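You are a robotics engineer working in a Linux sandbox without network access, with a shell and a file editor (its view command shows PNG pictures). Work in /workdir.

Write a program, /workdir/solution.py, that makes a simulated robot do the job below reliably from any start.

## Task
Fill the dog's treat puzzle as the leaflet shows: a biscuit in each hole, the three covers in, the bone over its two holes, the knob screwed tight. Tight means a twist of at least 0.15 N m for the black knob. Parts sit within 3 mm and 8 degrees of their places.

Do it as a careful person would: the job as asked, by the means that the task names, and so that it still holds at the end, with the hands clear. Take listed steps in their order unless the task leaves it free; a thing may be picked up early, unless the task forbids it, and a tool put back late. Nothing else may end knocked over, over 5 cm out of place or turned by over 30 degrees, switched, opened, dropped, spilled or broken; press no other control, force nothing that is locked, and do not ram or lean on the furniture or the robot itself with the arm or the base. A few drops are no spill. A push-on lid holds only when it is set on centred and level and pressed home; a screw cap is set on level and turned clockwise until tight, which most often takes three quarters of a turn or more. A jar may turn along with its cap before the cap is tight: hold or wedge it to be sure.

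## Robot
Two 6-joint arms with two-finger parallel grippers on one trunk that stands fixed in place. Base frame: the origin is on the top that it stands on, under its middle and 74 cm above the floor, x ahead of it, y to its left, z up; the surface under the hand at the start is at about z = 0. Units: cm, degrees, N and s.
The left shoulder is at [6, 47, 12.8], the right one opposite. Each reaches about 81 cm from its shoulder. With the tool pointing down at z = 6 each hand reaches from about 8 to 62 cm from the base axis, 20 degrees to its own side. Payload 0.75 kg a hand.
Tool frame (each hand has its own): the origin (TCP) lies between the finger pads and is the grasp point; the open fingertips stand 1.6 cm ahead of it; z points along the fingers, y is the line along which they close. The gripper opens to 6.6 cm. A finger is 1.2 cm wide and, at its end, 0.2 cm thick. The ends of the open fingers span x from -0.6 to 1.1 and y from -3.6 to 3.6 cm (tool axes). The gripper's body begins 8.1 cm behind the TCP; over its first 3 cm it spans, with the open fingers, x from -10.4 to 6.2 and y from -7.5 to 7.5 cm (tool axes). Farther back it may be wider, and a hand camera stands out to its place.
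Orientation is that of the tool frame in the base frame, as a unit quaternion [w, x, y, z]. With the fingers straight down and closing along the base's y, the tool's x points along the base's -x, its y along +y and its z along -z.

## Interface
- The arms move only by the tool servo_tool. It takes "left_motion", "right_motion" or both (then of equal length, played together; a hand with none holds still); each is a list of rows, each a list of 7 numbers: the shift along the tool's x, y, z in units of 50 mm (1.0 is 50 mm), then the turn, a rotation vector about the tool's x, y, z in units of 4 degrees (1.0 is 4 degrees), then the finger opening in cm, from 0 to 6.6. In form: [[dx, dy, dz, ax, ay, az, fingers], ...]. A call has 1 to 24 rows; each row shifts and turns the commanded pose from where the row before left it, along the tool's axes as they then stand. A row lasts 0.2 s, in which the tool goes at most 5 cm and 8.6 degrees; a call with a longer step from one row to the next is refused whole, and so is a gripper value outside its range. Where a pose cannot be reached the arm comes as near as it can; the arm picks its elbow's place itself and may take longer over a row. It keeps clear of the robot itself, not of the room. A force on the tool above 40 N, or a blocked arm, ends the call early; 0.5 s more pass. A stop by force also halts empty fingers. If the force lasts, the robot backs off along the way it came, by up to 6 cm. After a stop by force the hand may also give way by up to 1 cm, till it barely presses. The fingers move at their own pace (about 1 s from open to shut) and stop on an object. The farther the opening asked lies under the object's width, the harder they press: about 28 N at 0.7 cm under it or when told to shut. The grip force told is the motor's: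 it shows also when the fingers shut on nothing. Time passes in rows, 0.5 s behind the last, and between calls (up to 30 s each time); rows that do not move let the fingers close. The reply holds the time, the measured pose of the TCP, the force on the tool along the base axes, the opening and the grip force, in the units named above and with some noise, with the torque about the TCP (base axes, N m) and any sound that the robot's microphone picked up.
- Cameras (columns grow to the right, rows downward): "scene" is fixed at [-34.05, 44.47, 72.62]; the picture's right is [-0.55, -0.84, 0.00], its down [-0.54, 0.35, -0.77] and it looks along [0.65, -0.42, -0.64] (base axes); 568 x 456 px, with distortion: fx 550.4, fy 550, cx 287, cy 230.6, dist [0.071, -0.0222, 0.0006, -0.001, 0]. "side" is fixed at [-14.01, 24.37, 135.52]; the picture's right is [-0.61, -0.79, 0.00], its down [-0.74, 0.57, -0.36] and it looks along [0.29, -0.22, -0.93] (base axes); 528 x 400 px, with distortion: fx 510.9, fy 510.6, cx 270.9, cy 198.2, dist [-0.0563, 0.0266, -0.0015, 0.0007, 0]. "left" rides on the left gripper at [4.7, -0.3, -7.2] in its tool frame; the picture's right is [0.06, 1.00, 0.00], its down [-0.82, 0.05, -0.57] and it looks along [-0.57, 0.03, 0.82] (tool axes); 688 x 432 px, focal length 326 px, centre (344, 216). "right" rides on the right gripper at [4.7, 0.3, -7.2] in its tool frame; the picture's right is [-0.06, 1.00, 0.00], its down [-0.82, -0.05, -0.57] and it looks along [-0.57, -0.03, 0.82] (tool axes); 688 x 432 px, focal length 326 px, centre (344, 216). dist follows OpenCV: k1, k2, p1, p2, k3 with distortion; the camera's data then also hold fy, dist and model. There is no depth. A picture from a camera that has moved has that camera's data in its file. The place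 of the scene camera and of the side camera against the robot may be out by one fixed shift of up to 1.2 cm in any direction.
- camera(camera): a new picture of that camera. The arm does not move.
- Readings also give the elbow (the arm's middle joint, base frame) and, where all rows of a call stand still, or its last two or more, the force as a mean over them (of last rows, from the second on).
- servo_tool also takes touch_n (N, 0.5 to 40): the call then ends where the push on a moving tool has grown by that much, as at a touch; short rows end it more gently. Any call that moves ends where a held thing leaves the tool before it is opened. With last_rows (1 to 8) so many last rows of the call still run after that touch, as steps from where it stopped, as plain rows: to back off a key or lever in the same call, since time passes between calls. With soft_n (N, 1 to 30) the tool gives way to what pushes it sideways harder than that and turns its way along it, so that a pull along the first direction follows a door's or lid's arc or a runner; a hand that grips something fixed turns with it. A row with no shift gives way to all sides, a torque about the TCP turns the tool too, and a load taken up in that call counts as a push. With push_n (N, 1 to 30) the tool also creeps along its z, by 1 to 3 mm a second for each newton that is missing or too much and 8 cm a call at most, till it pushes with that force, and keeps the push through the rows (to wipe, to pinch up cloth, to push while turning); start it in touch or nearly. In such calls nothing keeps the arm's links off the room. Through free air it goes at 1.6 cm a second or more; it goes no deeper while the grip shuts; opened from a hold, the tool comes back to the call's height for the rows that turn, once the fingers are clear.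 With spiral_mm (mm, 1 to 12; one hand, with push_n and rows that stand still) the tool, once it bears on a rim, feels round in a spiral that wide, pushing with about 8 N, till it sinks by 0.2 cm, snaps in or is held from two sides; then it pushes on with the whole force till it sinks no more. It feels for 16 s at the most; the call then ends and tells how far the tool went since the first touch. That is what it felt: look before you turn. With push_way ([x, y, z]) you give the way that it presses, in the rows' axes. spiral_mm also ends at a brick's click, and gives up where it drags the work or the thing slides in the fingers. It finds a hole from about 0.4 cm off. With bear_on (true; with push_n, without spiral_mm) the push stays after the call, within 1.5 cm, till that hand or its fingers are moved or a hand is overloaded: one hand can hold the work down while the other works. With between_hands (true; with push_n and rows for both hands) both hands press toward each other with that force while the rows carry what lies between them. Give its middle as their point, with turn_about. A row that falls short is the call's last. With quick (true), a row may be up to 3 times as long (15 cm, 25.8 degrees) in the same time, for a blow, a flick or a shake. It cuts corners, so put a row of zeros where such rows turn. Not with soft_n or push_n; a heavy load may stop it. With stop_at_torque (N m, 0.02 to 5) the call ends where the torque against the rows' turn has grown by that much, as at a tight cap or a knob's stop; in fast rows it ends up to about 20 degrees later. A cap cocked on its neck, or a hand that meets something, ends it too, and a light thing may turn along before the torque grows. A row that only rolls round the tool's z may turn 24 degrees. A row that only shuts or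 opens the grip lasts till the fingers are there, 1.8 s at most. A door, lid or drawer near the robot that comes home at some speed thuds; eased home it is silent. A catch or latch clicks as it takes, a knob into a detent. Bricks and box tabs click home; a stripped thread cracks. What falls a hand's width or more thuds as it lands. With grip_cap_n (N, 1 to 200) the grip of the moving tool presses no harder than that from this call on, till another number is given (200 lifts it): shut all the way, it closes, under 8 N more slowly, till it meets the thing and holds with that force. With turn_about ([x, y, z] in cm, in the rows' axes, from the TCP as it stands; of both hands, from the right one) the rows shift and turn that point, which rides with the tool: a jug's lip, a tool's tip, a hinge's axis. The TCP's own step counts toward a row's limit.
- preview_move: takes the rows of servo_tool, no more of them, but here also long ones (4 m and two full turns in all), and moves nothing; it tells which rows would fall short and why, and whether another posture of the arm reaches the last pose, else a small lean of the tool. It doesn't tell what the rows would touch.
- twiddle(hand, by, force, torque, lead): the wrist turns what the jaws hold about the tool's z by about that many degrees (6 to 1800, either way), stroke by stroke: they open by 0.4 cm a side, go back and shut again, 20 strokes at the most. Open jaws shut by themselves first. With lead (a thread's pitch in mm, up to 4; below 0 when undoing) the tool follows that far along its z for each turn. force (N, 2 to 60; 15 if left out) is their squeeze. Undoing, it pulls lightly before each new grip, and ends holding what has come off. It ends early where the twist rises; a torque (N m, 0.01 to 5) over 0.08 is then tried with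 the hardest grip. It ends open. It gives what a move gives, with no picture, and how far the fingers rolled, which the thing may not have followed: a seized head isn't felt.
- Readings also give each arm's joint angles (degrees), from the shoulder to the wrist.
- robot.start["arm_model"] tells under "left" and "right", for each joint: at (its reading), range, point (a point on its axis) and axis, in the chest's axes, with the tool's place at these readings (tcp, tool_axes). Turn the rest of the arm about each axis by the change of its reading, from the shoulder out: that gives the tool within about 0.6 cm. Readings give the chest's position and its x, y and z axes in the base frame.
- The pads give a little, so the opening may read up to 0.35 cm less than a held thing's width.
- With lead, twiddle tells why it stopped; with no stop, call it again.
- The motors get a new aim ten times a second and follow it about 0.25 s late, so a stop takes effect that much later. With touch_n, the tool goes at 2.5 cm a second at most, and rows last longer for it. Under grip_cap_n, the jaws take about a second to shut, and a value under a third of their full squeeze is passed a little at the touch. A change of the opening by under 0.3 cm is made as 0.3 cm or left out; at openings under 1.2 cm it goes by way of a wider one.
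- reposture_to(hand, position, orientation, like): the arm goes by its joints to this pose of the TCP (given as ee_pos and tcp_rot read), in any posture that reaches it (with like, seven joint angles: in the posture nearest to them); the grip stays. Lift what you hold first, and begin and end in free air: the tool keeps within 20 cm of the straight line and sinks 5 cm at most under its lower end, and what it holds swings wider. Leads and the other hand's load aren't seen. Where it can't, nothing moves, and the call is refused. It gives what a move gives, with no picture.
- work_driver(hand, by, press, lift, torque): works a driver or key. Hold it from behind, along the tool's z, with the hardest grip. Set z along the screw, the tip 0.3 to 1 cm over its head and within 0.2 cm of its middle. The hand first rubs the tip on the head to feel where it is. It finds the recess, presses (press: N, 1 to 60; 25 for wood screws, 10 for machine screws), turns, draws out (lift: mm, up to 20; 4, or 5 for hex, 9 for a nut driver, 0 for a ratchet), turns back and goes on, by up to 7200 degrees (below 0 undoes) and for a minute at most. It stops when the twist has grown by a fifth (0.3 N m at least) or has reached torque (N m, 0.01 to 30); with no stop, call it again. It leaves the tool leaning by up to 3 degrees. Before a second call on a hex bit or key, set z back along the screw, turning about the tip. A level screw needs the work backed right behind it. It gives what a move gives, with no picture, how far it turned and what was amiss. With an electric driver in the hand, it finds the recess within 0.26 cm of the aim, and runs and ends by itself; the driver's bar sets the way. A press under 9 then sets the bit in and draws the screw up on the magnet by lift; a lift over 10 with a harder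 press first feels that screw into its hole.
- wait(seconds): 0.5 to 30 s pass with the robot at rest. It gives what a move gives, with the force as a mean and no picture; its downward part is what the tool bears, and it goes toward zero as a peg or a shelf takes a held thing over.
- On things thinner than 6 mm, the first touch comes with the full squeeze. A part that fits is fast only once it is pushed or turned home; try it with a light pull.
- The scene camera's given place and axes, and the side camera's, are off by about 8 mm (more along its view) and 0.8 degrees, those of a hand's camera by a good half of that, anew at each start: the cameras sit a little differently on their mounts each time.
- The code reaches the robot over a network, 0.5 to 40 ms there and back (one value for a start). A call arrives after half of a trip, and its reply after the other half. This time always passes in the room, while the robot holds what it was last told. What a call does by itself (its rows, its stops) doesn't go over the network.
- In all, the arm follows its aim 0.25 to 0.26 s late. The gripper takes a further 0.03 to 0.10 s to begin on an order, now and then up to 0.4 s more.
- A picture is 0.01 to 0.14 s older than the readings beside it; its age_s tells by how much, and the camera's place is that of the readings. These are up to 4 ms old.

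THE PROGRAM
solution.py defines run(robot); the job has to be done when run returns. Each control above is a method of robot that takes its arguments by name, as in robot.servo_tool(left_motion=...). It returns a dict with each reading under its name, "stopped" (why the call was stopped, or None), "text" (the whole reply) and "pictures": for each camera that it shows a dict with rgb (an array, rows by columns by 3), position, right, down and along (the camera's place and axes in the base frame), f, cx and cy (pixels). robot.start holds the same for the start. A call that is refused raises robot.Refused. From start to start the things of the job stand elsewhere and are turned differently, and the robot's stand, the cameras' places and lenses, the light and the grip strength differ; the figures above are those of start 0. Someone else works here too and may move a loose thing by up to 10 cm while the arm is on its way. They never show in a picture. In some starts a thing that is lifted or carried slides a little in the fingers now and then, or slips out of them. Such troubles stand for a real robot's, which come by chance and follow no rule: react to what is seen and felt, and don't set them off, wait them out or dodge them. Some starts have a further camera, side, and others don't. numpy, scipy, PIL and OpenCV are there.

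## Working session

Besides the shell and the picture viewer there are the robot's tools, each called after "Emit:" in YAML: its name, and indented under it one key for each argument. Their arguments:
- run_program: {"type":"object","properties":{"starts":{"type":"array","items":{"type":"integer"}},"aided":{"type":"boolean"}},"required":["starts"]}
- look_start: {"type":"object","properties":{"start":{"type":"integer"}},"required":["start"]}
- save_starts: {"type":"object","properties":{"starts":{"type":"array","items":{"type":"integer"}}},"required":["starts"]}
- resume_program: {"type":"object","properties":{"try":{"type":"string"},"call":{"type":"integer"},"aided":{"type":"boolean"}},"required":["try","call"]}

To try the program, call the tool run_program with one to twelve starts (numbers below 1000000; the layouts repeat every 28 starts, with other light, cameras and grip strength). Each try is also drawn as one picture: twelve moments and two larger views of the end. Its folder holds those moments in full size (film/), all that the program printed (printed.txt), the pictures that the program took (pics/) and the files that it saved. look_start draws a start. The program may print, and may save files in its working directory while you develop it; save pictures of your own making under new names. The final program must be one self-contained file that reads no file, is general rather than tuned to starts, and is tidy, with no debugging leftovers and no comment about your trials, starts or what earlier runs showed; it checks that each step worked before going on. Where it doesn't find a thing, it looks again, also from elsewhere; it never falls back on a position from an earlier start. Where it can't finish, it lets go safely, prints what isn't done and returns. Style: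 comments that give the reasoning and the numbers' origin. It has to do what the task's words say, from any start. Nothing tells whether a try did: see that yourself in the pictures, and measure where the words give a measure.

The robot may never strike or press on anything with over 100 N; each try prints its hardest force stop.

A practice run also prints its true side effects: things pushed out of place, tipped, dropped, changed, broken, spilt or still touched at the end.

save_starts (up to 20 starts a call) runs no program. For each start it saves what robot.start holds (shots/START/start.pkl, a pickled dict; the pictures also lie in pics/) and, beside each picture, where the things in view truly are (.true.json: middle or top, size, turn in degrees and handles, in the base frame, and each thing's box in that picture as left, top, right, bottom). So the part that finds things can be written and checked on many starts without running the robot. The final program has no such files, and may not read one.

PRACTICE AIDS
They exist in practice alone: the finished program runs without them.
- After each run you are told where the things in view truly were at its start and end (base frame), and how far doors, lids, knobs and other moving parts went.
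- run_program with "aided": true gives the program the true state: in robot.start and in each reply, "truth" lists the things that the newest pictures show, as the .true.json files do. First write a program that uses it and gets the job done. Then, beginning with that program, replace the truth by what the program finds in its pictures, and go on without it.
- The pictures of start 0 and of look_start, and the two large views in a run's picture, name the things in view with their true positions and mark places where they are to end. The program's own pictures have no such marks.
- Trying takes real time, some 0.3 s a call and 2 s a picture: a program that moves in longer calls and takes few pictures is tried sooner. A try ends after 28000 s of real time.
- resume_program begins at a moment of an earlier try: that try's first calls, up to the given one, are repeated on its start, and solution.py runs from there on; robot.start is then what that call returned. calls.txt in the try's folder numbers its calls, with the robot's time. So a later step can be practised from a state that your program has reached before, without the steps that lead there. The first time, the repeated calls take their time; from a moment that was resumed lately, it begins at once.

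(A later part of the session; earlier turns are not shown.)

```bash
cd /workdir/dev/src; cat 50_calibration.py 60_scene.py
```

```text
# ---------------------------------------------------------------------------
# Calibration. Each joint reads off by a constant of up to some degrees, and each camera
# sits up to 2 cm from its given place. Pictures of the board and of the fingers give both.
# ---------------------------------------------------------------------------

OFFSET_SPREAD = np.array([1.2, 0.5, 0.5, 3.0, 2.0, 2.5])
MOUNT_SPREAD = np.array([0.4, 0.4, 1.2, 0.6, 0.6, 0.6])
ARM_SCATTER = np.array([0.03, 0.03, 0.03, 0.08, 0.08, 0.08])  # what the constants leave unexplained


def whitener(fit, relative):
    """Scales a miss of the fitted pose (relative: as the camera has it) to unit variance."""
    back = inv(relative)
    lever = np.cross(back[:3, 3], back[:3, :3].T).T * np.pi / 180
    transfer = np.block([[back[:3, :3], lever], [np.zeros((3, 3)), back[:3, :3]]])
    variance = inv(fit.information + 1e-3 * np.eye(6)) + transfer @ np.diag(ARM_SCATTER**2) @ transfer.T
    return np.linalg.cholesky(inv(variance)).T


class Calibration:
    def __init__(self, arms):
        self.arms = arms
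        self.boards, self.fingers = [], {}

    def add_fingers(self, shot):
        """The fingers' edges tell where the camera sits on the hand. Something dark behind them
        can mislead the fit, so only the best picture of each opening is kept."""
        arm, shape = shot.arm, finger_shape(shot.gap)
        view = View(shot.picture, np.eye(4), arm.balance)
        expected = inv(arm.given_mount)
        fits = [fit_shape(view, shape, expected, MOUNT_SPREAD, moved(expected, depth * UP),
                          (16, 12, 8, 5, 3, 2, 2), axes=np.eye(3))
                for depth in np.arange(-2.8, 2.5, 0.4)]
        best, key = max(fits, key=lambda fit: fit.count), (arm, shot.gap > OPEN / 2)
        if best.score > 0.9 and (key not in self.fingers or best.count > self.fingers[key].count):
            self.fingers[key] = best
            arm.mount = inv(best.pose)

    def add_board(self, shot, view, fit):
        relative = inv(view.camera) @ fit.pose
        self.boards.append((shot, relative, whitener(fit, relative)))

    def _adjust(self, stay):
        """Least squares; stay numbers, for each picture, the place at which the board then stood."""
        fingers = [(arm, fit.pose, whitener(fit, fit.pose)) for (arm, _), fit in self.fingers.items()]

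        def unpack(values):
            arms = {arm: (values[12 * k:12 * k + 6], nudged(arm.given_mount, values[12 * k + 6:12 * k + 12]))
                    for k, arm in enumerate(self.arms)}
            return arms, [upright(x, y, BOARD_TOP, yaw) for x, y, yaw in values[24:].reshape(-1, 3)]

        def misses(values):
            arms, boards = unpack(values)
            parts = [values[:24] / np.tile(np.r_[OFFSET_SPREAD, MOUNT_SPREAD], 2)]
            parts += [scale @ step_between(relative, inv(arms[arm][1])) for arm, relative, scale in fingers]
            for (shot, relative, scale), number in zip(self.boards, stay):
                offsets, mount = arms[shot.arm]
                camera = forward(shot.arm.side, shot.q + offsets) @ mount
                parts.append(scale @ step_between(camera @ relative, boards[number]))
            return np.concatenate(parts)

        guess = [np.r_[arm.offsets, step_between(arm.given_mount, arm.mount)] for arm in self.arms]
        for number in range(stay[-1] + 1):
            shot, relative, _ = self.boards[list(stay).index(number)]
            board = shot.tool() @ shot.arm.mount @ relative
            guess.append([board[0, 3], board[1, 3], yaw_of(board)])
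        result = least_squares(misses, np.concatenate(guess), method="lm", ftol=1e-4)
        return result.cost, *unpack(result.x)

    def solve(self):
        """Updates the arms and returns the board's latest pose.

        Someone may have slid the board between two pictures. A sound fit costs less than 3 a
        picture; while it costs more, the break in the series that helps most is allowed for.
        """
        count = len(self.boards)
        stay = np.zeros(count, int)
        best = self._adjust(stay)
        for _ in range(min(3, count - 1)):
            if best[0] < 10 + 3 * count:
                break
            options = [stay + (np.arange(count) >= k) for k in range(1, count) if stay[k] == stay[k - 1]]
            best, stay = min(((self._adjust(option), option) for option in options), key=lambda pair: pair[0][0])
        self.cost, arms, boards = best
        for arm, (offsets, mount) in arms.items():
            arm.offsets, arm.mount = offsets, mount
        return boards[-1]

    def is_sound(self):
        seen = all(sum(shot.arm is arm for shot, _, _ in self.boards) >= 4 and (arm, True) in self.fingers
                   for arm in self.arms)
        return seen and self.cost < 20 + 3.5 * len(self.boards)
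# ---------------------------------------------------------------------------
# What is known of the table: where things lie, and what the hands must keep clear of.
# ---------------------------------------------------------------------------


class Thing:
    def __init__(self, kind, placed):
        self.kind, self.pose = kind, placed


def solids_of(things):
    return [corners for thing in things for corners in thing.kind.shape.corners_at(thing.pose)]


class Seat:
    """A part's place in the board's frame. rim: the height at which it first meets the board."""

    def __init__(self, kind, centre, height, rim, name):
        self.kind, self.local, self.rim, self.name = kind, upright(*centre, height), rim, name
        self.filled = False


def leaflet_steps():
    """The seats in the order of the leaflet."""
    seats = [Seat(BISCUIT, centre, -HOLE_DEPTH, -RECESS_DEPTH, f"biscuit under the {kind.name}")
             for kind, (centre, _) in RECESSES.items()]
    seats += [Seat(BISCUIT, centre, -HOLE_DEPTH, 0, f"{which} biscuit under the bone")
              for which, centre in zip(("first", "second"), PLAIN_HOLES)]
    seats += [Seat(kind, centre, -RECESS_DEPTH, 0, kind.name) for kind, (centre, _) in RECESSES.items()]
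    return seats + [Seat(BONE, STUD, 0, STUD_HEIGHT, "bone"), Seat(KNOB, STUD, BONE.height, STUD_HEIGHT, "knob")]


def rod(start, end, radius):
    """An eight-sided bar between two points, as a shape and its pose."""
    start, end = np.array(start, float), np.array(end, float)
    along = unit(end - start)
    across = unit(np.cross(along, (0.02, 1, 0.03)))
    octagon = circle(radius / np.cos(np.pi / 8), count=16)[1::2]
    shape = Shape().solid(None, octagon, [(0, 0), (0, norm(end - start))], 0)
    return shape, pose(np.c_[across, np.cross(along, across), along], start)


# The robot's trunk, which leans back, the columns under its shoulders, and the plates under those.
ROBOT_PARTS = [rod((0, 0, 0), (0, 0, 4.5), 6.0), rod((0, 0, 0), (0, 0, 9), 4.5), rod((0, 0, 8), (-18, 0, 48), 3.0)]
ROBOT_PARTS += [rod((x, y, 0), (x, y, 17), 6.0) for x, y, _ in SHOULDER.values()]
FOOT_PLATES = [rod((x, y, 0), (x, y, 1.5), 10.0) for x, y, _ in SHOULDER.values()]

# Walls stand close beyond the table top. It is sure to cover the first area, which ends with the
# arms' feet, and is taken to go on towards the second only as far as it has been seen to.
SURE_AREA = np.array([[-6.0, -55.0], [70.0, 55.0]])
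WIDEST_AREA = np.array([[-14.0, -80.0], [80.0, 80.0]])


def ground_grid(area, cell):
    return np.stack(np.meshgrid(*(np.arange(*ends, cell) for ends in area.T), indexing="ij"), -1)


def best_sighting(view, kind, fits, least_score, least_share):
    """The pose that most edges agree with, if they are enough of those in view and of all that face the camera."""
    best = max(fits, key=lambda fit: fit.count * fit.score, default=None)
    if best is None or best.score < least_score:
        return None
    facing = len(kind.shape.seen_from(carry(inv(best.pose), view.camera[:3, 3]))["point"])
    return best.pose if best.count > least_share * facing else None


def locate(view, kind, near, radius, any_yaw=False):
    """The pose of a part within radius of a known one; None if it is not there."""
    turns = np.arange(0, kind.period, 10) - kind.period / 2 if any_yaw and kind.period else [0]
    depth, lean = (0.3, 1.0) if lean_of(near) < 1 else (0.7, 8.0)
    fits = []
    for start in match_poses(view, kind.shape, [near @ upright(0, 0, 0, turn) for turn in turns], radius)[:3]:
        ray = start[:3, 3] - view.camera[:3, 3]
        start = moved(start, ray * (near[2, 3] - start[2, 3]) / ray[2])
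        fits.append(fit_shape(view, kind.shape, start, [1, 1, depth, lean, lean, 10 if kind.period else 0.1]))
    return best_sighting(view, kind, [fit for fit in fits if abs(fit.pose[2, 3] - near[2, 3]) < 0.4 + depth], 0.55, 0.35)


def locate_fallen(view, kind, place):
    """The pose of a part that lies any way up, with its middle about at the place; or None."""
    # Biscuit and bone are the same either way up; an overturned cover rests at 125 degrees.
    leans = (20, 45, 90) if kind in (BISCUIT, BONE) else (20, 45, 90, 125, 180)
    tips = [np.eye(3)] + [rot_z(way) @ rot_y(lean) @ rot_z(-way) for lean in leans for way in range(0, 360, 30)]
    turned = [tip @ rot_z(turn) for tip in tips for turn in range(0, kind.period or 1, 15)]
    eye = view.camera[:3, 3]
    middles = [place + (eye - place) * rise / (eye - place)[2] for rise in (0, 1.5)]
    poses = [pose(rot, middle - rot[:, 2] * kind.height / 2) for rot in turned for middle in middles]
    fits = [fit_shape(view, kind.shape, start, [2, 2, 2, 25, 25, 25 if kind.period else 0.1], reaches=(10, 8, 6, 4, 2, 2))
            for start in match_poses(view, kind.shape, poses, 0.6 + 0.3 * kind.radius)[:30]]
    return best_sighting(view, kind, [fit for fit in fits if -0.6 < kind.lowest(fit.pose) < 7], 0.6, 0.45)


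class Scene:
    def __init__(self, arms):
        self.arms = arms
        self.board = self.leaflet = None
        self.doubt = 4.0  # how far the hands may be off, as long as they are not calibrated
        self.seats = leaflet_steps()
        self.loose = []
        self.fallen = set()  # kinds of which a part has left the fingers and not been found again
        self.area = SURE_AREA.copy()
        spots = ground_grid(SURE_AREA + ((-2, -10), (0, 10)), 2.0).reshape(-1, 2)
        reach = np.min([norm(spots - shoulder[:2], axis=1) for shoulder in SHOULDER.values()], 0)
        self.spots = at_height(spots[(reach > 11) & (reach < 68) & (norm(spots, axis=1) > 6)], 0.8)
        self.unseen = np.ones(len(self.spots), bool)

    def seated(self):
        return [Thing(seat.kind, self.board @ seat.local) for seat in self.seats if seat.filled]

    def count(self, kind):
        return sum(thing.kind is kind for thing in self.loose + self.seated())

    def on_board(self, points):
        return (abs(carry(inv(self.board), points)[..., :2]) < BOARD_HALF).all(-1)

    def distrust(self, place, radius):
        """Marks the table round a place as having to be looked at again."""
        self.unseen |= norm(self.spots[:, :2] - place[:2], axis=1) < radius

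    def tall_things(self, arm, with_other_arm=True):
        """All that stands higher than the parts, as (shape, pose), without this arm."""
        things = list(ROBOT_PARTS)
        if self.leaflet is not None:
            things.append((LEAFLET, self.leaflet @ LEAFLET_UPRIGHT))
        for other in self.arms:
            if with_other_arm and other is not arm:
                elbow, wrist, tool = arm_chain(other.side, other.q + other.offsets)
                things += [rod(SHOULDER[other.side], elbow, 5.0), rod(elbow, wrist, 5.0),
                           rod(*carry(tool, [(0, 0, 2), (0, 0, -24)]), 6.0),
                           rod(*carry(tool, [(-2, 0, -7), (-2, 0, -14)]), 9.0)]
        return things

    def obstacles(self, arm, but=None, near_margin=0.1, with_other_arm=True):
        bodies = [(shape, placed, 1.0 + self.doubt) for shape, placed in self.tall_things(arm, with_other_arm)]
        bodies += [(shape, placed, near_margin) for shape, placed in FOOT_PLATES]
        if self.board is not None:
            bodies.append((BOARD, self.board, near_margin + self.doubt))
            bodies += [(thing.kind.shape, thing.pose, near_margin)
                       for thing in self.loose + self.seated() if thing is not but]
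        return Obstacles(bodies, self.area)

    def clear_view(self, view, arm):
        """The view without what might be mistaken for a part: the leaflet's drawings, the robot."""
        things = self.tall_things(arm) + FOOT_PLATES
        return view.hiding([corners for shape, placed in things for corners in shape.corners_at(placed)])

    def board_view(self, view):
        """The view without the parts that cover marks of the board."""
        screens = []
        for thing in self.seated():
            shrink = np.diag([0.8, 0.8, 1, 1]) if thing.kind in RECESSES else np.eye(4)
            if thing.kind not in (BISCUIT, BONE):
                screens += thing.kind.shape.corners_at(thing.pose @ shrink)
        return view.hiding(screens)

    def track_board(self, view):
        """Refits the board, which may have been slid. False if the view does not pin it down."""
        shape = BOARD
        for seat in self.seats:
            if seat.kind is BONE and seat.filled:
                shape = shape.joined(BONE.shape, seat.local)
        expected = upright(*self.board[:2, 3], BOARD_TOP, yaw_of(self.board))
        fit = fit_shape(self.board_view(view), shape, expected, [0.5, 0.5, 0.12, 0.3, 0.3, 1.5], reaches=(10, 6, 4, 2, 2))
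        if fit.score < 0.7:
            fit = find_board(view, [2, 2, 0.15, 0.3, 0.3, 5])
            if fit is None:
                return False
        level = np.ix_([0, 1, 5], [0, 1, 5])
        if (np.sqrt(np.diag(inv(fit.information[level] + 1e-6 * np.eye(3)))) > (0.06, 0.06, 0.5)).any():
            return False
        self.board = fit.pose
        return True

    def survey(self, view, arm):
        """Enters the parts that a view shows on the table, and ticks off the area seen."""
        whole = self.clear_view(view, arm)
        view = whole.hiding(BOARD.corners_at(self.board))
        on_board = self.on_board(self.spots)
        pixels = view.project(self.spots + BOARD_TOP * np.outer(on_board, UP))[:, None] + circle(12, count=6)
        shown = np.where(on_board, *(pick_pixels(each.free, pixels).min(1) > 0.99 for each in (whole, view)))
        self.unseen &= ~(shown & (norm(self.spots - view.camera[:3, 3], axis=1) < 55))
        self._widen_area(view)
        view = view.hiding(solids_of(thing for thing in self.loose if lean_of(thing.pose) > 1))
        for kind in KINDS:
            for place in self._blobs(view, kind) if kind not in self.fallen else ():
                found = locate(view, kind, upright(*place[:2]), 0.5 + 0.4 * kind.radius, any_yaw=True)
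                if found is not None:
                    self.enter(kind, levelled(found))
                    if kind is not BISCUIT:  # a cover's handle might pass for a biscuit, the bone's hole for the knob
                        view = view.hiding(kind.shape.corners_at(found), 0)

    def suspects(self, view, arm, kind):
        """Places, on the table or on the board, with a part's colour that no known part accounts for."""
        known = [thing for thing in self.loose + self.seated() if thing.kind is kind or thing.kind in RECESSES]
        return self._blobs(self.clear_view(view, arm).hiding(solids_of(known), 4), kind)

    def _widen_area(self, view):
        grid = ground_grid(WIDEST_AREA, 1.0)
        ground = np.dstack([grid, np.zeros(grid.shape[:2])])
        green = pick_pixels(view.maps["table"] * view.free, view.project(ground)) > 0.95
        green &= norm(ground - view.camera[:3, 3], axis=2) < 2.5 * view.camera[2, 3]  # not at a grazing angle
        green = cv2.morphologyEx(green.astype(np.uint8), cv2.MORPH_OPEN, np.ones((7, 7))) > 0
        known = np.vstack([self.area, grid[green]])
        self.area = np.array([known.min(0), known.max(0)])

    def _blobs(self, view, kind):
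        """Places of the patches of the part's colour that are about its size, the best fitting first."""
        mask = ((view.maps[kind.colour] > 0.5) & (view.free > 0)).astype(np.uint8)
        _, _, stats, middles = cv2.connectedComponentsWithStats(cv2.morphologyEx(mask, cv2.MORPH_OPEN, np.ones((3, 3))))
        high, low = view.on_plane(middles[1:], BOARD_TOP + 0.8), view.on_plane(middles[1:], 0.8)
        places = np.where(self.on_board(high)[:, None], high, low)
        local = carry(inv(view.camera), places)
        sizes = stats[1:, cv2.CC_STAT_AREA] * (local[:, 2] / view.focal) ** 2 / kind.footprint
        inside = ((places[:, :2] > self.area[0] - 2) & (places[:, :2] < self.area[1] + 2)).all(1)
        fitting = inside & (norm(local, axis=1) < 60) & (sizes > 0.15) & (sizes < 4)
        return places[fitting][np.argsort(abs(np.log(sizes[fitting])))]

    def enter(self, kind, placed):
        """Notes a part. There is one of each kind, but for the biscuits."""
        if kind in (BISCUIT, BONE) and placed[2, 2] < 0:
            placed = placed @ pose(rot_x(180), kind.height * UP)
        if lean_of(placed) < 3.5:  # less than this is the picture's error, as is a part deep in the table
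            placed = levelled(moved(placed, max(0, -0.25 - placed[2, 3]) * UP))
        for thing in self.loose:
            if thing.kind is kind and (kind is not BISCUIT or apart(thing.pose, placed) < 2.0):
                # Of the turns that look alike, the one that keeps a planned grip valid.
                turn = yaw_of(inv(placed) @ thing.pose)
                thing.pose = placed @ upright(0, 0, 0, turn - wrap(turn, kind.period) if kind.period else turn)
                return
        self.loose.append(Thing(kind, placed))

    def seat_miss(self, view, seat):
        """The fit of the seat's part, relative to where it should be."""
        kind = seat.kind
        shape = kind.shape.above(1.2 if kind is BISCUIT else 0.7) if seat.local[2, 3] < 0 else kind.shape
        expected = self.board @ (upright(*STUD, THREAD_START) if kind is KNOB else seat.local)
        if kind is BISCUIT:  # the rim of an empty hole could pass for its outline
            top = view.project(carry(expected, at_height(circle(0.6, count=12), kind.height)))
            if pick_pixels(view.maps[kind.colour], top[None]).mean() < 0.8:
                return Fit(np.eye(4))
        fit = fit_shape(view, shape, expected, [0.3, 0.3, 0.5, 6, 6, 5 if kind.period else 0.1])
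        return Fit(inv(expected) @ fit.pose, fit.score, fit.count)

    def find_leaflet(self, views):
        """Tries poses of the sheet: it should be pale inside, with table just below its lower edge."""
        across = np.linspace(-20, 20, 11)
        inside = carry(SHEET_IN_LEAFLET, [(x, y, 0) for x in (-14.3, -8, 0) for y in across])
        outside = np.array([(-1.0, y, 0) for y in across] + [(x, y, 0) for x in (0, 2) for y in (-22.5, 22.5)] * 2)
        places = at_height(np.stack(np.meshgrid(np.arange(30, 70, 1.0), np.arange(-40, 41, 2.0)), -1).reshape(-1, 2), 0)
        best = (0.0, None)
        for yaw in range(-40, 41, 4):
            total = np.zeros(len(places))
            for view in views:
                for points, sign in ((inside, 0.5), (outside, -1)):
                    pixels = view.project(places[:, None] + points @ rot_z(yaw).T)
                    table = pick_pixels(view.maps["table"] * view.free, pixels)
                    pale = pick_pixels(view.maps["white"] * view.free, pixels) if sign > 0 else 0
                    total += (sign * (pale - table)).sum(1)
            best = max(best, (total.max(), upright(*places[np.argmax(total)], yaw)), key=lambda pair: pair[0])
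        if best[0] > 10:
            self.leaflet = best[1]


class Obstacles:
    """Convex solids, each grown by its margin, the table, and the walls round the area."""

    def __init__(self, bodies, area):
        self.area, self.planes, boxes = area, [], []
        for shape, placed, margin in bodies:
            self.planes += shape.planes_at(placed, margin)
            boxes += [(corners.min(0) - margin - 2, corners.max(0) + margin + 2) for corners in shape.corners_at(placed)]
        self.low, self.high = np.array(boxes).transpose(1, 0, 2)

    def room(self, points):
        """The least distance of the points from any solid, counted up to 2 cm."""
        near = ((points[:, None] > self.low) & (points[:, None] < self.high)).all(2)
        # The walls stand ahead and to the right, 2 to 3 cm beyond the table's edges.
        least = min(2.0, self.area[1, 0] + 1 - points[:, 0].max(), points[:, 1].min() - self.area[0, 1] + 1)
        for number in np.flatnonzero(near.any(0)):
            normals, limits = self.planes[number]
            least = min(least, (points[near[:, number]] @ normals.T - limits).max(1).min())
        return least
```

```bash
cd /workdir/dev/src; cat 70_plan.py
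```

```text
# ---------------------------------------------------------------------------
# Choosing grips and ways.
# ---------------------------------------------------------------------------

CARRY_HEIGHT = 8.0  # of fingertips and load: above the board with its covers, stud and knob
SIDE_ROOM = 0.8  # between each open finger and the part
ELBOW_CORNERS = np.array([[-2, 4.5, 32], [-2, -4.5, 32]])  # they stand out behind when the arm draws in
TILTS = (0, 8, 16, 24, 32)


def hand_points(gap, load=None):
    return np.vstack(both_fingers(FINGER_HULL, gap) + [GRIPPER_BODY] + ([] if load is None else [load]))


def hand_room(arm, tool, points, obstacles):
    """Room round the hand and the arm at a pose; minus infinity where it is out of reach."""
    q = arm.joints_for(tool)
    if q is None:
        return -np.inf
    elbow, wrist, _ = arm_chain(arm.side, q + arm.offsets)
    forearm = np.linspace(wrist, elbow, 5)[1:-1, None] + at_height(circle(3.5, count=4), -3.0)
    housing = SHOULDER[arm.side] + ELBOW_CORNERS @ (rot_z(q[0]) @ rot_y(q[1])).T
    points = np.vstack([carry(tool, points), forearm.reshape(-1, 3), housing])
    return min(obstacles.room(points), points[:, 2].min())


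def grip_pose(kind, yaw, tilt):
    """The hand in the part's frame. A tilted fingertip hangs lower, so it is raised by that."""
    hand = hand_pose((0, 0, 0), yaw, tilt)
    height = kind.tips + 0.4 + 0.4 * np.sin(np.radians(min(abs(tilt), TILTS[-1])))
    return moved(hand, height * UP - hand[:3, :3] @ PAD)


def way_out(arm, rise):
    """The place raised as straight as can be reached, keeping to the slot between the fingers."""
    tool = arm.tool
    ways = sorted((tool[:3, :3] @ rot_y(angle) @ -UP for angle in range(-60, 61, 2)), key=lambda way: -way[2])
    places = (tool[:3, 3] + rise * way / way[2] for way in ways if way[2] > 0.6)
    return next((place for place in places if arm.joints_for(pose(tool[:3, :3], place)) is not None), None)


def hover(arm, tool, rise, along_fingers=False):
    """The pose raised, and drawn towards the shoulder as far as that takes to reach it."""
    raised = moved(tool, rise * (tool[:3, 2] / tool[2, 2] if along_fingers else UP))
    inward = unit((SHOULDER[arm.side] - tool[:3, 3]) * (1, 1, 0))
    options = (moved(raised, distance * inward) for distance in np.arange(0, 12, 0.5))
    return next((option for option in options if arm.joints_for(option) is not None), raised)


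def strain(arm, tool, rise, points, obstacles, least_bend=34):
    """How awkward it is to come down by rise to this pose: infinite if it cannot be done.
    The elbow's least bend keeps 0.8 cm of reach in hand for what later pictures show."""
    top = arm.joints_for(moved(tool, rise * UP))
    if top is None or top[2] < least_bend:
        return np.inf
    room = hand_room(arm, tool, points, obstacles)
    if room > 0:
        room = min(room, hand_room(arm, moved(tool, rise * UP), points, obstacles))
    if room <= 0:
        return np.inf
    return (max(0, 50 - top[2]) / 10) ** 2 + (top[5] / 110) ** 2 + (top[3] / 40) ** 2 + 4 * max(0, 0.6 - room)


class Move:
    """One arm's way to take a part and set it down: its grip, the goal, and the part's turn there."""

    def __init__(self, cost=np.inf, arm=None, grip=None, goal=None, turn=0.0):
        self.cost, self.arm, self.grip, self.goal, self.turn = cost, arm, grip, goal, turn


def cheapest(moves):
    return min(moves, key=lambda move: move.cost, default=Move())


def grip_yaws(kind):
    return (0, 180) if kind is BONE else range(0, 360, 10)  # the bone is gripped across its bar


def plan_move(scene, thing, source, goal, rise):
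    """The easiest move. The part stays level, so the hand's tilt is the same at both ends."""
    kind, best = thing.kind, Move()
    points = hand_points(kind.width + 2 * SIDE_ROOM)
    for arm in scene.arms:
        if max(norm(end[:2, 3] - SHOULDER[arm.side][:2]) for end in (source, goal)) > 72:
            continue
        obstacles = scene.obstacles(arm, but=thing, with_other_arm=False)
        for tilt in sorted([*TILTS, *(-tilt for tilt in TILTS[1:])], key=abs):
            base = (tilt / 11) ** 2 * (1 if tilt > 0 else 1.5)
            if base > best.cost:
                continue

            @functools.cache
            def setting(yaw):
                tool = goal @ grip_pose(kind, yaw, tilt)
                return strain(arm, moved(tool, rise[0] * UP), rise[1] - rise[0], points, obstacles)

            for yaw in grip_yaws(kind):
                grip = grip_pose(kind, yaw, tilt)
                taking = base + strain(arm, source @ grip, 1.5, points, obstacles)
                if taking < best.cost:
                    turn = min(kind.likenesses(), key=lambda turn: setting((yaw + turn) % 360))
                    cost = taking + setting((yaw + turn) % 360)
                    if cost < best.cost:
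                        best = Move(cost, arm, grip, goal, turn)
    return best


def plan_rescue(scene, thing):
    """A grip on an overturned part, from as near to its upper side as the table allows."""
    points, moves = hand_points(thing.kind.width + 2 * SIDE_ROOM), []
    for arm in scene.arms:
        obstacles = scene.obstacles(arm, near_margin=0.0, with_other_arm=False)
        for yaw, tilt in itertools.product(grip_yaws(thing.kind), range(-150, 151, 6)):
            grip = grip_pose(thing.kind, yaw, tilt)
            tool = thing.pose @ grip
            if abs(tool[2, 1]) < 0.3 and tool[2, 2] < -0.55:  # closing about level, fingers down
                moves.append(Move(abs(tilt) / 4 + strain(arm, tool, 1.5, points, obstacles), arm, grip))
    return cheapest(moves)


def plan_release(arm, kind, hold, spot, obstacles):
    """Sets a held part down at a spot, as near to upright as the hand can have it."""
    points, best = hand_points(kind.width + 2 * SIDE_ROOM), Move()
    for lean, turn in itertools.product((0, 15, -15, 35, -35, 60, -60, 90, -90), kind.likenesses()):
        if abs(lean) / 3 < best.cost:
            goal = spot @ upright(0, 0, 0, turn)
            goal = pivoted(goal, rot_from_vector(lean * (goal @ inv(hold))[:3, 1]), goal[:3, 3])
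            goal = moved(goal, -kind.lowest(goal) * UP)
            cost = abs(lean) / 3 + strain(arm, goal @ inv(hold), 1.5, points, obstacles)
            best = cheapest([best, Move(cost, arm, inv(hold), goal)])
    return best


def plan_seating(scene, thing, source, seat):
    # With a biscuit the fingertips go a little way into the recess, which has room for them.
    lowest = 0.2 - BISCUIT.tips - seat.local[2, 3] if seat.kind is BISCUIT else 0.0
    return plan_move(scene, thing, source, scene.board @ seat.local, (lowest, max(seat.rim, 0) + 1.3 - seat.local[2, 3]))


def free_spots(scene, thing, seat):
    """Clear places on the table between a part and its seat, those best reached from both sides first."""
    kind, goal = thing.kind, scene.board @ seat.local
    obstacles = scene.obstacles(None, but=thing, near_margin=1.2, with_other_arm=False)
    reach = np.max([norm(scene.spots[:, :2] - SHOULDER[nearest_side(end[:3, 3])][:2], axis=1)
                    for end in (thing.pose, goal)], 0)
    outline, taken = kind.shape.corners()[::2], []
    for number in np.argsort(np.maximum(reach, 45) + 0.05 * norm(scene.spots - goal[:3, 3], axis=1) + 5 * scene.unseen):
        place = scene.spots[number]
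        inset = min((place[:2] - scene.area[0]).min(), (scene.area[1] - place[:2]).min())
        if reach[number] > 68 or inset < 2 + kind.radius or any(norm(place - old) < 4 for old in taken):
            continue
        spots = [upright(*place[:2], 0, yaw) for yaw in (range(0, 180, 30) if kind is BONE else [0])]
        spots = [spot for spot in spots if obstacles.room(carry(spot, outline)) > 0]
        taken += [place] * bool(spots)
        yield from spots


def plan_stopover(scene, thing, seat, way_to, dead_end=np.inf):
    """The best move to a spot on the table; its cost includes the move from there to the seat,
    or dead_end where there is none. way_to plans the move to a given spot."""
    best = Move()
    for number, spot in enumerate(itertools.islice(free_spots(scene, thing, seat), 80)):
        onward = min(plan_seating(scene, thing, spot, seat).cost, dead_end)
        if onward < best.cost:
            move = way_to(spot)
            move.cost += onward
            best = cheapest([best, move])
        if best.cost < 4 + number / 3:  # the longer the search, the less choosy
            break
    return best


def plan_fetch(scene, seat):
    """The part to fetch, the move, and whether that ends in the seat rather than on the way to it."""
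    things = sorted((thing for thing in scene.loose if thing.kind is seat.kind),
                    key=lambda thing: apart(thing.pose, scene.board @ seat.local))
    things = [thing for thing in things if scene.on_board(thing.pose[:3, 3])] or things  # they may be in the way
    options = [(thing, plan_seating(scene, thing, thing.pose, seat), True) for thing in things]
    for thing in things:
        # A second grip is worth it where the direct move is very awkward.
        if min(move.cost for _, move, _ in options) > (10 if thing is things[0] else 25):
            if lean_of(thing.pose) > 45:
                move = plan_rescue(scene, thing)
            else:
                move = plan_stopover(scene, thing, seat, lambda spot: plan_move(scene, thing, thing.pose, spot, (0, 1.5)))
            move.cost += 6
            options.append((thing, move, False))
    return min(options, key=lambda option: option[1].cost)


def knob_grip(yaw, tilt):
    """As grip_pose, but with the knob on the wrist's axis: an upright hand then only has to roll."""
    return grip_pose(KNOB, yaw, tilt) @ pose(place=(PAD[0] * max(0, 1 - tilt / 16), 0, 0))


def plan_stroke(arm, knob, obstacles):
    """The longest clockwise stroke about the knob: its length, the hand's first yaw and its tilt."""
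    points, best = hand_points(KNOB.width + 2 * SIDE_ROOM), (0, 0, 0)
    for tilt in TILTS:
        first = None
        for yaw in heading(arm.side, knob[:3, 3]) + np.arange(160, -161, -8):
            tool = moved(knob_grip(yaw, tilt), knob[:3, 3])
            if hand_room(arm, tool, points, obstacles) < 0.1 or arm.joints_for(moved(tool, 0.6 * UP)) is None:
                first = None
                continue
            first = yaw if first is None else first
            if first - yaw > best[0] + 8:
                best = (first - yaw, first, tilt)
    return best


def polar(side, tool):
    """A pose as seen from the shoulder: bearing, distance, height, and yaw, tilt and roll."""
    bearing = heading(side, tool[:3, 3])
    angles = Rotation.from_matrix(rot_z(-bearing) @ tool[:3, :3] @ rot_y(180)).as_euler("ZYX", degrees=True)
    return np.array([bearing, norm(tool[:2, 3] - SHOULDER[side][:2]), tool[2, 3], *angles])


def from_polar(side, values):
    bearing, distance, height, yaw, pitch, roll = values
    place = SHOULDER[side] * (1, 1, 0) + rot_z(bearing) @ (distance, 0, height)
    return pose(rot_z(bearing + yaw) @ rot_y(pitch) @ rot_x(roll) @ rot_y(180), place)


def plan_way(arm, goal, points, obstacles):
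    """Legs of poses to the goal: up, round the shoulder and down, as low and direct as is clear."""
    ends = polar(arm.side, arm.tool), polar(arm.side, goal)
    rooms = [(end, np.nan_to_num(hand_room(arm, end, points, obstacles), neginf=-0.5)) for end in (arm.tool, goal)]

    def is_clear(tool):
        """Close to an end that is itself tight, the way may be as tight."""
        needed = min(room - 0.3 + 0.25 * max(0, norm(tool[:3, 3] - end[:3, 3]) - 3) for end, room in rooms)
        return hand_room(arm, tool, points, obstacles) > min(needed, 0)

    hanging = max(end[2, 3] - carry(end, points)[:, 2].min() for end in (arm.tool, goal))
    spans = ((0, 75), (0, 58), (30, 58), (0, 52), (36, 52), (42, 56), (0, 45), (36, 38), (0, 30))
    detours = itertools.product((0, 4, 9, 16), spans, (1, 0))
    for lift, span, keep_tilt in sorted(detours, key=lambda way: way[0] - 0.2 * np.ptp(way[1]) - 3 * way[2]):
        vias = [np.array([end[0], np.clip(end[1], *span), max(end[2], CARRY_HEIGHT + hanging + lift), *end[3:]])
                for end in ends]
        if not keep_tilt:
            vias[0][3] = vias[1][3] = 0
        corners, legs = [ends[0], *vias, ends[1]], []
        for first, second in zip(corners, corners[1:]):
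            change = abs(second - first) / (3.0 / np.radians(max(first[1], second[1])), 3.0, 3.0, 6.0, 6.0, 6.0)
            count = int(np.ceil(max(norm(change[:3]), norm(change[3:]) + abs(second - first)[0] / 8)))
            if change.max() > 0.02:
                legs.append([from_polar(arm.side, values) for values in np.linspace(first, second, count + 1)[1:]])
        if all(is_clear(tool) for leg in legs for tool in leg):
            return legs
    raise Setback(f"the {arm.side} arm has no clear way")


def viewpoint(arm, target, distance, obstacles, turn=0.0, tilt=0.0):
    """A clear pose from which the target shows above the fingers, or else between them."""
    points = hand_points(OPEN)
    bearing = heading(arm.side, target)
    for back in range(0, 30, 3):
        for extra_turn, extra_tilt in ((0, 0), (0, 10), (-35, 0), (35, 0), (0, 20), (-70, 0), (70, 0)):
            hand = hand_pose((0, 0, 0), bearing + turn + extra_turn, tilt + extra_tilt)
            # 16 degrees off the fingers' line, as the camera has it, is the middle of the free rows.
            sight = arm.mount[:3, 3] + (distance + 7.2) * np.array([-np.tan(np.radians(16)), 0, 1])
            tool = moved(hand, target - hand[:3, :3] @ sight - back * rot_z(bearing)[:, 0])
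            q = arm.joints_for(tool)
            # Neither stretched, nor folded or swung so far that the elbow stands out behind.
            if q is not None and q[2] > 35 and q[1] > -45 and abs(q[0]) < 120 and hand_room(arm, tool, points, obstacles) > 1.0:
                return tool
    return None
```

```bash
cd /workdir/dev/src; sed -n 1,330p 80_job.py
```

```text
# ---------------------------------------------------------------------------
# The job.
# ---------------------------------------------------------------------------

# Views of the board for calibration: distance, turn and tilt of the hand.
CALIBRATION_VIEWS = ((24, 0, 0), (22, 50, 18), (22, -50, 18), (17, -20, -12), (15, 70, 0), (13, 0, 22), (12, -65, 0))
OUTLOOKS = ((-30, 22), (-65, 5), (0, 10), (-70, 25), (-45, -10))  # yaw and tilt of the left hand

TIGHT = 0.15  # N m
ATTEMPTS = 12  # at each step, handing over and retaking included


def sits(seat, miss, least_score):
    """One picture tells the height poorly. But a cover that is caught on its rim leans by
    9 degrees, or is turned by more than the 2.6 degrees that its recess allows."""
    lean, turn = (15, 7) if seat.kind is BISCUIT else (5, 7) if seat.kind is BONE else (5, 4)
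    return (miss.score > least_score and norm(miss.pose[:2, 3]) < 0.5 and miss.pose[2, 3] < 1.0
            and lean_of(miss.pose) < lean and abs(yaw_of(miss.pose)) < turn)


class Job:
    def __init__(self, robot):
        self.arms = [Arm(robot, side) for side in SHOULDER]
        self.scene = Scene(self.arms)
        self.holder = self.held = self.hold = None  # an arm, the part in its hand, and its pose in the tool frame
        self.lost = None  # a kind of part and the place at which it left the fingers
        self.calibrations = 0
        self.calibrated = self.tight = self.inspected = False

    # ----- getting about -----

    def go(self, arm, goal, rest=0):
        load = carry(self.hold, self.held.kind.shape.corners()[::3]) if arm is self.holder else None
        points = hand_points(max(arm.opening, arm.gap), load)
        legs = plan_way(arm, goal, points, self.scene.obstacles(arm, near_margin=0.8))
        for leg in legs:
            arm.follow(leg, rest if leg is legs[-1] else 0)

    def park(self, arm):
        """Out of the other arm's way, over the hand's own end of the table."""
        goal = hand_pose(SHOULDER[arm.side] * (1, 0.94, 0) + (32, 0, 18), 0)
        if apart(arm.tool, goal) > 4:
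            self.go(arm, goal)

    def travel(self, arm, goal, rest=1):
        for other in self.arms:
            if other is not arm:
                self.park(other)
        self.go(arm, goal, rest)

    def look_from(self, arm, tool):
        """A picture from a pose, or None if the arm does not get there."""
        if arm is not self.holder:
            arm.opening = OPEN
        try:
            self.travel(arm, tool, rest=2)
        except Setback:
            if self.holder is not None:
                raise
            return None
        return arm.look()

    def look_at(self, target, distance, turn=0.0, tilt=0.0, arm=None):
        arm = arm or next(arm for arm in self.arms if arm.side == nearest_side(target))
        tool = viewpoint(arm, target, distance, self.scene.obstacles(arm, with_other_arm=False), turn, tilt)
        return None if tool is None else self.look_from(arm, tool)

    # ----- getting to know the arms and the table -----

    def calibrate(self):
        scene, calibration, shots = self.scene, Calibration(self.arms), []
        self.calibrations += 1

        def use(shot):
            if shot is None:
                return
            shots.append(shot)
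            calibration.add_fingers(shot)
            view = shot.view()
            if scene.leaflet is None:
                scene.find_leaflet([view])
            fit = find_board(view, [3, 3, 2, 5, 5, 5])
            if fit is not None:
                calibration.add_board(shot, view, fit)
                scene.board = calibration.solve()

        for arm in self.arms:
            self.park(arm)
        for arm in self.arms[::1 if self.calibrations % 2 else -1]:
            # First a look across the table from well back, for the leaflet and the board.
            sign = np.sign(SHOULDER[arm.side][1])
            for yaw, tilt in OUTLOOKS:
                use(self.look_from(arm, hand_pose((26, 20 * sign, 26), yaw * sign, tilt)))
                if calibration.boards and scene.leaflet is not None:
                    break
            if not calibration.boards:
                raise Setback("the board is not to be seen")
            for distance, turn, tilt in CALIBRATION_VIEWS:
                use(self.look_at(scene.board[:3, 3], distance, turn, tilt, arm))
            arm.fingers(2.5)
            calibration.add_fingers(arm.look())
        scene.board = calibration.solve()
        if not calibration.is_sound() and self.calibrations < 3:
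            raise Setback("the pictures of the board do not agree")
        self.calibrated, scene.doubt = True, 0.0
        views = [shot.view() for shot in shots]
        scene.find_leaflet(views)
        for shot, view in zip(shots, views):
            scene.survey(view, shot.arm)

    def see_board(self, arm):
        """Finds the board again after it was not where it was expected."""
        for distance, turn in ((22, 0), (30, 45), (30, -45)):
            shot = self.look_at(self.scene.board[:3, 3], distance, turn, arm=arm)
            if shot is not None and self.scene.track_board(self.without_load(shot)):
                return
        raise Setback("the board is not to be seen")

    def search(self, kind, near, rounds=3):
        """Looks over the table, from near outwards, until one more part of the kind shows.
        The first round looks for parts that stand as they should, unless one is known to have fallen."""
        scene = self.scene
        known = scene.count(kind)
        for number, turn in enumerate((0, 60, -60)[:rounds]):
            if number:
                scene.unseen[:] = True
            examined = []
            while scene.unseen.any():
                spots = scene.spots[scene.unseen]
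                first = spots[np.argmin(norm(spots[:, :2] - near[:2], axis=1))]
                scene.unseen &= norm(scene.spots - first, axis=1) > 5
                shot = self.look_at(spots[norm(spots - first, axis=1) < 16].mean(0), 26, turn)
                if shot is None:
                    continue
                view = shot.view()
                scene.track_board(view)
                scene.survey(view, shot.arm)
                for place in scene.suspects(view, shot.arm, kind) if number or kind in scene.fallen else ():
                    if scene.count(kind) == known and all(norm(place - old) > 2 for old in examined):
                        examined.append(place)
                        self.examine(kind, place, turn)
                if scene.count(kind) > known:
                    return True
        return False

    def examine(self, kind, place, turn):
        """A close look at what may be a fallen part, which may even have fallen into a seat."""
        scene, shot = self.scene, self.look_at(place, 12, turn)
        if shot is None:
            return
        view = shot.view()
        scene.track_board(view)
        for seat in scene.seats:
            near = norm((scene.board @ seat.local)[:2, 3] - place[:2]) < 3
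            if seat.kind is kind and near and not seat.filled and sits(seat, scene.seat_miss(view, seat), 0.6):
                seat.filled = True
                scene.fallen.discard(kind)
                return
        for patch in scene.suspects(view, shot.arm, kind):
            found = locate_fallen(view, kind, patch) if norm((patch - place)[:2]) < 2 + kind.radius else None
            if found is not None:
                scene.enter(kind, found)
                scene.fallen.discard(kind)
                return

    def lose(self, kind, place):
        self.lost = kind, place
        self.scene.fallen.add(kind)

    # ----- taking a part -----

    def sight(self, arm, thing, radius):
        """Measures a part's place afresh. Raises a setback if it has gone or been moved."""
        scene, view = self.scene, arm.look().view()
        found = locate(view, thing.kind, thing.pose, radius, any_yaw=radius > 1)
        if found is None:
            scene.loose.remove(thing)
            scene.distrust(thing.pose[:3, 3], 16)
            if lean_of(thing.pose) > 1 or scene.on_board(thing.pose[:3, 3]):
                self.lose(thing.kind, thing.pose[:3, 3])
        if found is None or radius > 1:
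            scene.survey(view, arm)
        if found is None:
            raise Setback(f"the {thing.kind.name} is not where it was")
        scene.enter(thing.kind, found)

    def take(self, arm, thing, grip):
        kind, scene = thing.kind, self.scene
        arm.opening = OPEN
        self.travel(arm, hover(arm, thing.pose @ grip, CARRY_HEIGHT + 1 - kind.tips, along_fingers=True))
        self.sight(arm, thing, 2.0)
        opening = kind.width + 2 * SIDE_ROOM
        if strain(arm, thing.pose @ grip, 1.5, hand_points(opening), scene.obstacles(arm, but=thing), 0) == np.inf:
            raise Setback(f"there is no room to grip the {kind.name} this way")
        arm.opening = opening
        above = carry(thing.pose, kind.shape.corners())[:, 2].max() - carry(thing.pose @ grip, PAD)[2]
        arm.straight(hover(arm, thing.pose @ grip, above + 1.9, along_fingers=True), rest=1)
        self.sight(arm, thing, 0.8)
        pads = carry(thing.pose @ grip, PAD)
        arm.settle(pads + 0.5 * UP, 0.15, 0.3, PAD, tries=2)
        if not arm.settle(pads, 0.08, 0.1, PAD) and norm(pads - carry(arm.tool, PAD)) > 0.25:
            raise Setback(f"the fingers did not get round the {kind.name}")
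        arm.fingers(0, kind.squeeze)
        self.holder, self.held, self.hold = arm, thing, inv(arm.tool) @ thing.pose
        scene.loose.remove(thing)
        self.check_grip()
        arm.shift_to(arm.tool[:3, 3] + 1.2 * UP)
        arm.straight(hover(arm, arm.tool, max(CARRY_HEIGHT - 0.7 - kind.lowest(thing.pose), 3)))
        self.check_grip()

    def gripping(self):
        """The pads give by up to 0.35 cm."""
        return -0.55 < self.holder.gap - self.held.kind.width < 0.25

    def check_grip(self):
        if not self.gripping():
            raise Setback(f"the {self.held.kind.name} is not in the fingers")

    # ----- setting it down -----

    def without_load(self, shot):
        view = shot.view()
        return view if self.held is None else view.hiding(self.held.kind.shape.corners_at(shot.tool() @ self.hold), 6)

    def measure_hold(self, shot):
        """Finds how the part now sits in the fingers. It may slide and pivot between the pads,
        but they keep its axis in the plane midway between them."""
        kind, tool, view = self.held.kind, shot.tool(), shot.view()
        gripped = carry(self.hold, (kind.tips + 0.4) * UP)
        square = rot_from_vector(np.degrees(np.cross(self.hold[:3, 2], self.hold[:3, 2] * (1, 0, 1))))
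        hold = moved(pivoted(self.hold, square, gripped), (0, -gripped[1], 0))
        spread = [0.5, 0.04, 0.5, 0.7, 6, 6 if kind in RECESSES and kind.period else 1.5]

        def fit_from(start):
            return fit_shape(view, kind.shape, start, spread, axes=tool[:3, :3])

        best = fit_from(tool @ hold)
        if best.score < 0.7:
            poses = [tool @ moved(pivoted(hold, rot_y(angle), gripped), (0, 0, out))
                     for angle in range(-60, 61, 12) for out in (0, 0.5)]
            starts = []
            for start in match_poses(view, kind.shape, poses, 1.2)[:8]:
                aside = carry(inv(tool) @ start, (kind.tips + 0.4) * UP)[1]
                starts.append(moved(start, -aside * tool[:3, 1]))
            best = max([best, *map(fit_from, starts)], key=lambda fit: fit.count * fit.score)
        if best.score < 0.5:
            return False
        self.hold = inv(tool) @ best.pose
        return True

    def look_with_load(self, arm):
        """Measures the held part and the board in one picture. False if the board was not found."""
        shot = arm.look()
        self.check_grip()
        if not self.measure_hold(shot):
            raise Setback(f"the {self.held.kind.name} cannot be made out in the fingers")
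        return self.scene.track_board(self.without_load(shot))

    def over_seat(self, seat, turn, height):
        return self.scene.board @ upright(*seat.local[:2, 3], height, turn)

    def line_up(self, arm, seat, turn):
        """Brings the part to just over its seat, level and turned to fit."""
        wanted = functools.partial(self.over_seat, seat, turn)
        for _ in range(4):
            goal = wanted(0)
            self.travel(arm, hover(arm, goal @ inv(self.hold), CARRY_HEIGHT + 0.5 - BOARD_TOP), rest=2)
            if not self.look_with_load(arm):
                self.see_board(arm)
            elif apart(goal, wanted(0)) < 1.0:
                break
        else:
            raise Setback("the board keeps moving")
        height = max(seat.rim, 0) + 0.7
        arm.straight(wanted(height + 0.6) @ inv(self.hold))
        for _ in range(5):
            arm.settle(wanted(height)[:3, 3], 0.1, 0.2, self.hold[:3, 3], tries=3)
            self.look_with_load(arm)
            miss = step_between(wanted(height), arm.tool @ self.hold)
            if norm(miss[3:5]) > 1.5 or (abs(miss[5]) > 1.0 and seat.kind.period):
                arm.straight(wanted(height + 0.4) @ inv(self.hold))
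            elif norm(miss[:2]) < 0.25:
                return
        raise Setback(f"the {seat.kind.name} could not be lined up")

    def lower(self, arm, place, circles=()):
        """Takes the part straight down to a place. False if it stays caught on something.

        Friction in the joints reads as up to 5 N on the way down, and the arm gives 1.4 N for
        each mm, so short steps keep a touch under the 8 N at which a cover pivots in the fingers.
        A part that is caught is led round circles, and slides in when it is pushed the right way.
        """
        point, circles, limit = self.hold[:3, 3], list(circles), max(6.5, arm.force[2] + 2.5)
        for _ in range(30):
            short, caught = place - carry(arm.tool, point), arm.force[2] > limit
            if short[2] > (-0.3 if caught else -0.15):
                return True
            if caught and not circles:
                break
            goal = arm.tool[:3, 3] + (*short[:2], -0.05 if caught else max(short[2], -0.35))
            arm.shift_to(*(goal + at_height(circle(circles.pop(0), count=8), 0) if caught else ()), goal)
        return False

    def way_in(self, seat):
        """Pairs of heights: the part is centred exactly at the first and then lowered to the second."""
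        if seat.kind is BISCUIT:  # as deep as the fingertips can follow; it drops the last centimetre
            tips = carry(inv(self.hold), np.vstack(both_fingers(FINGER_HULL, BISCUIT.width)))[:, 2].min()
            return [(seat.rim + 0.2, seat.rim - tips + 0.05)]
        if seat.kind is BONE:  # the stud widens into a sleeve 1.5 cm over the board
            return [(seat.rim + 0.2, seat.rim - 0.6), (1.7, -0.05)]
        return [(seat.rim + 0.2, (THREAD_START if seat.kind is KNOB else seat.local[2, 3]) - 0.05)]

    def insert(self, arm, seat, turn):
        wanted = functools.partial(self.over_seat, seat, turn)
        for over, down in self.way_in(seat):
            arm.settle(wanted(over)[:3, 3], 0.1 if seat.kind is BISCUIT else 0.06, 0.12, self.hold[:3, 3], tries=8)
            if not self.lower(arm, wanted(down)[:3, 3], circles=(0.2, 0.3, 0.45)):
                return False
        return True

    def release(self):
        self.holder = self.held = self.hold = None

    def withdraw(self, arm):
        """Up off a part, and on to where it shows above the open fingers."""
        place = way_out(arm, 2.5)
        if place is not None:
            arm.shift_to(place)
        arm.opening = OPEN
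        arm.straight(hover(arm, arm.tool, 5 if place is None else 2.5, along_fingers=True), rest=2)
```

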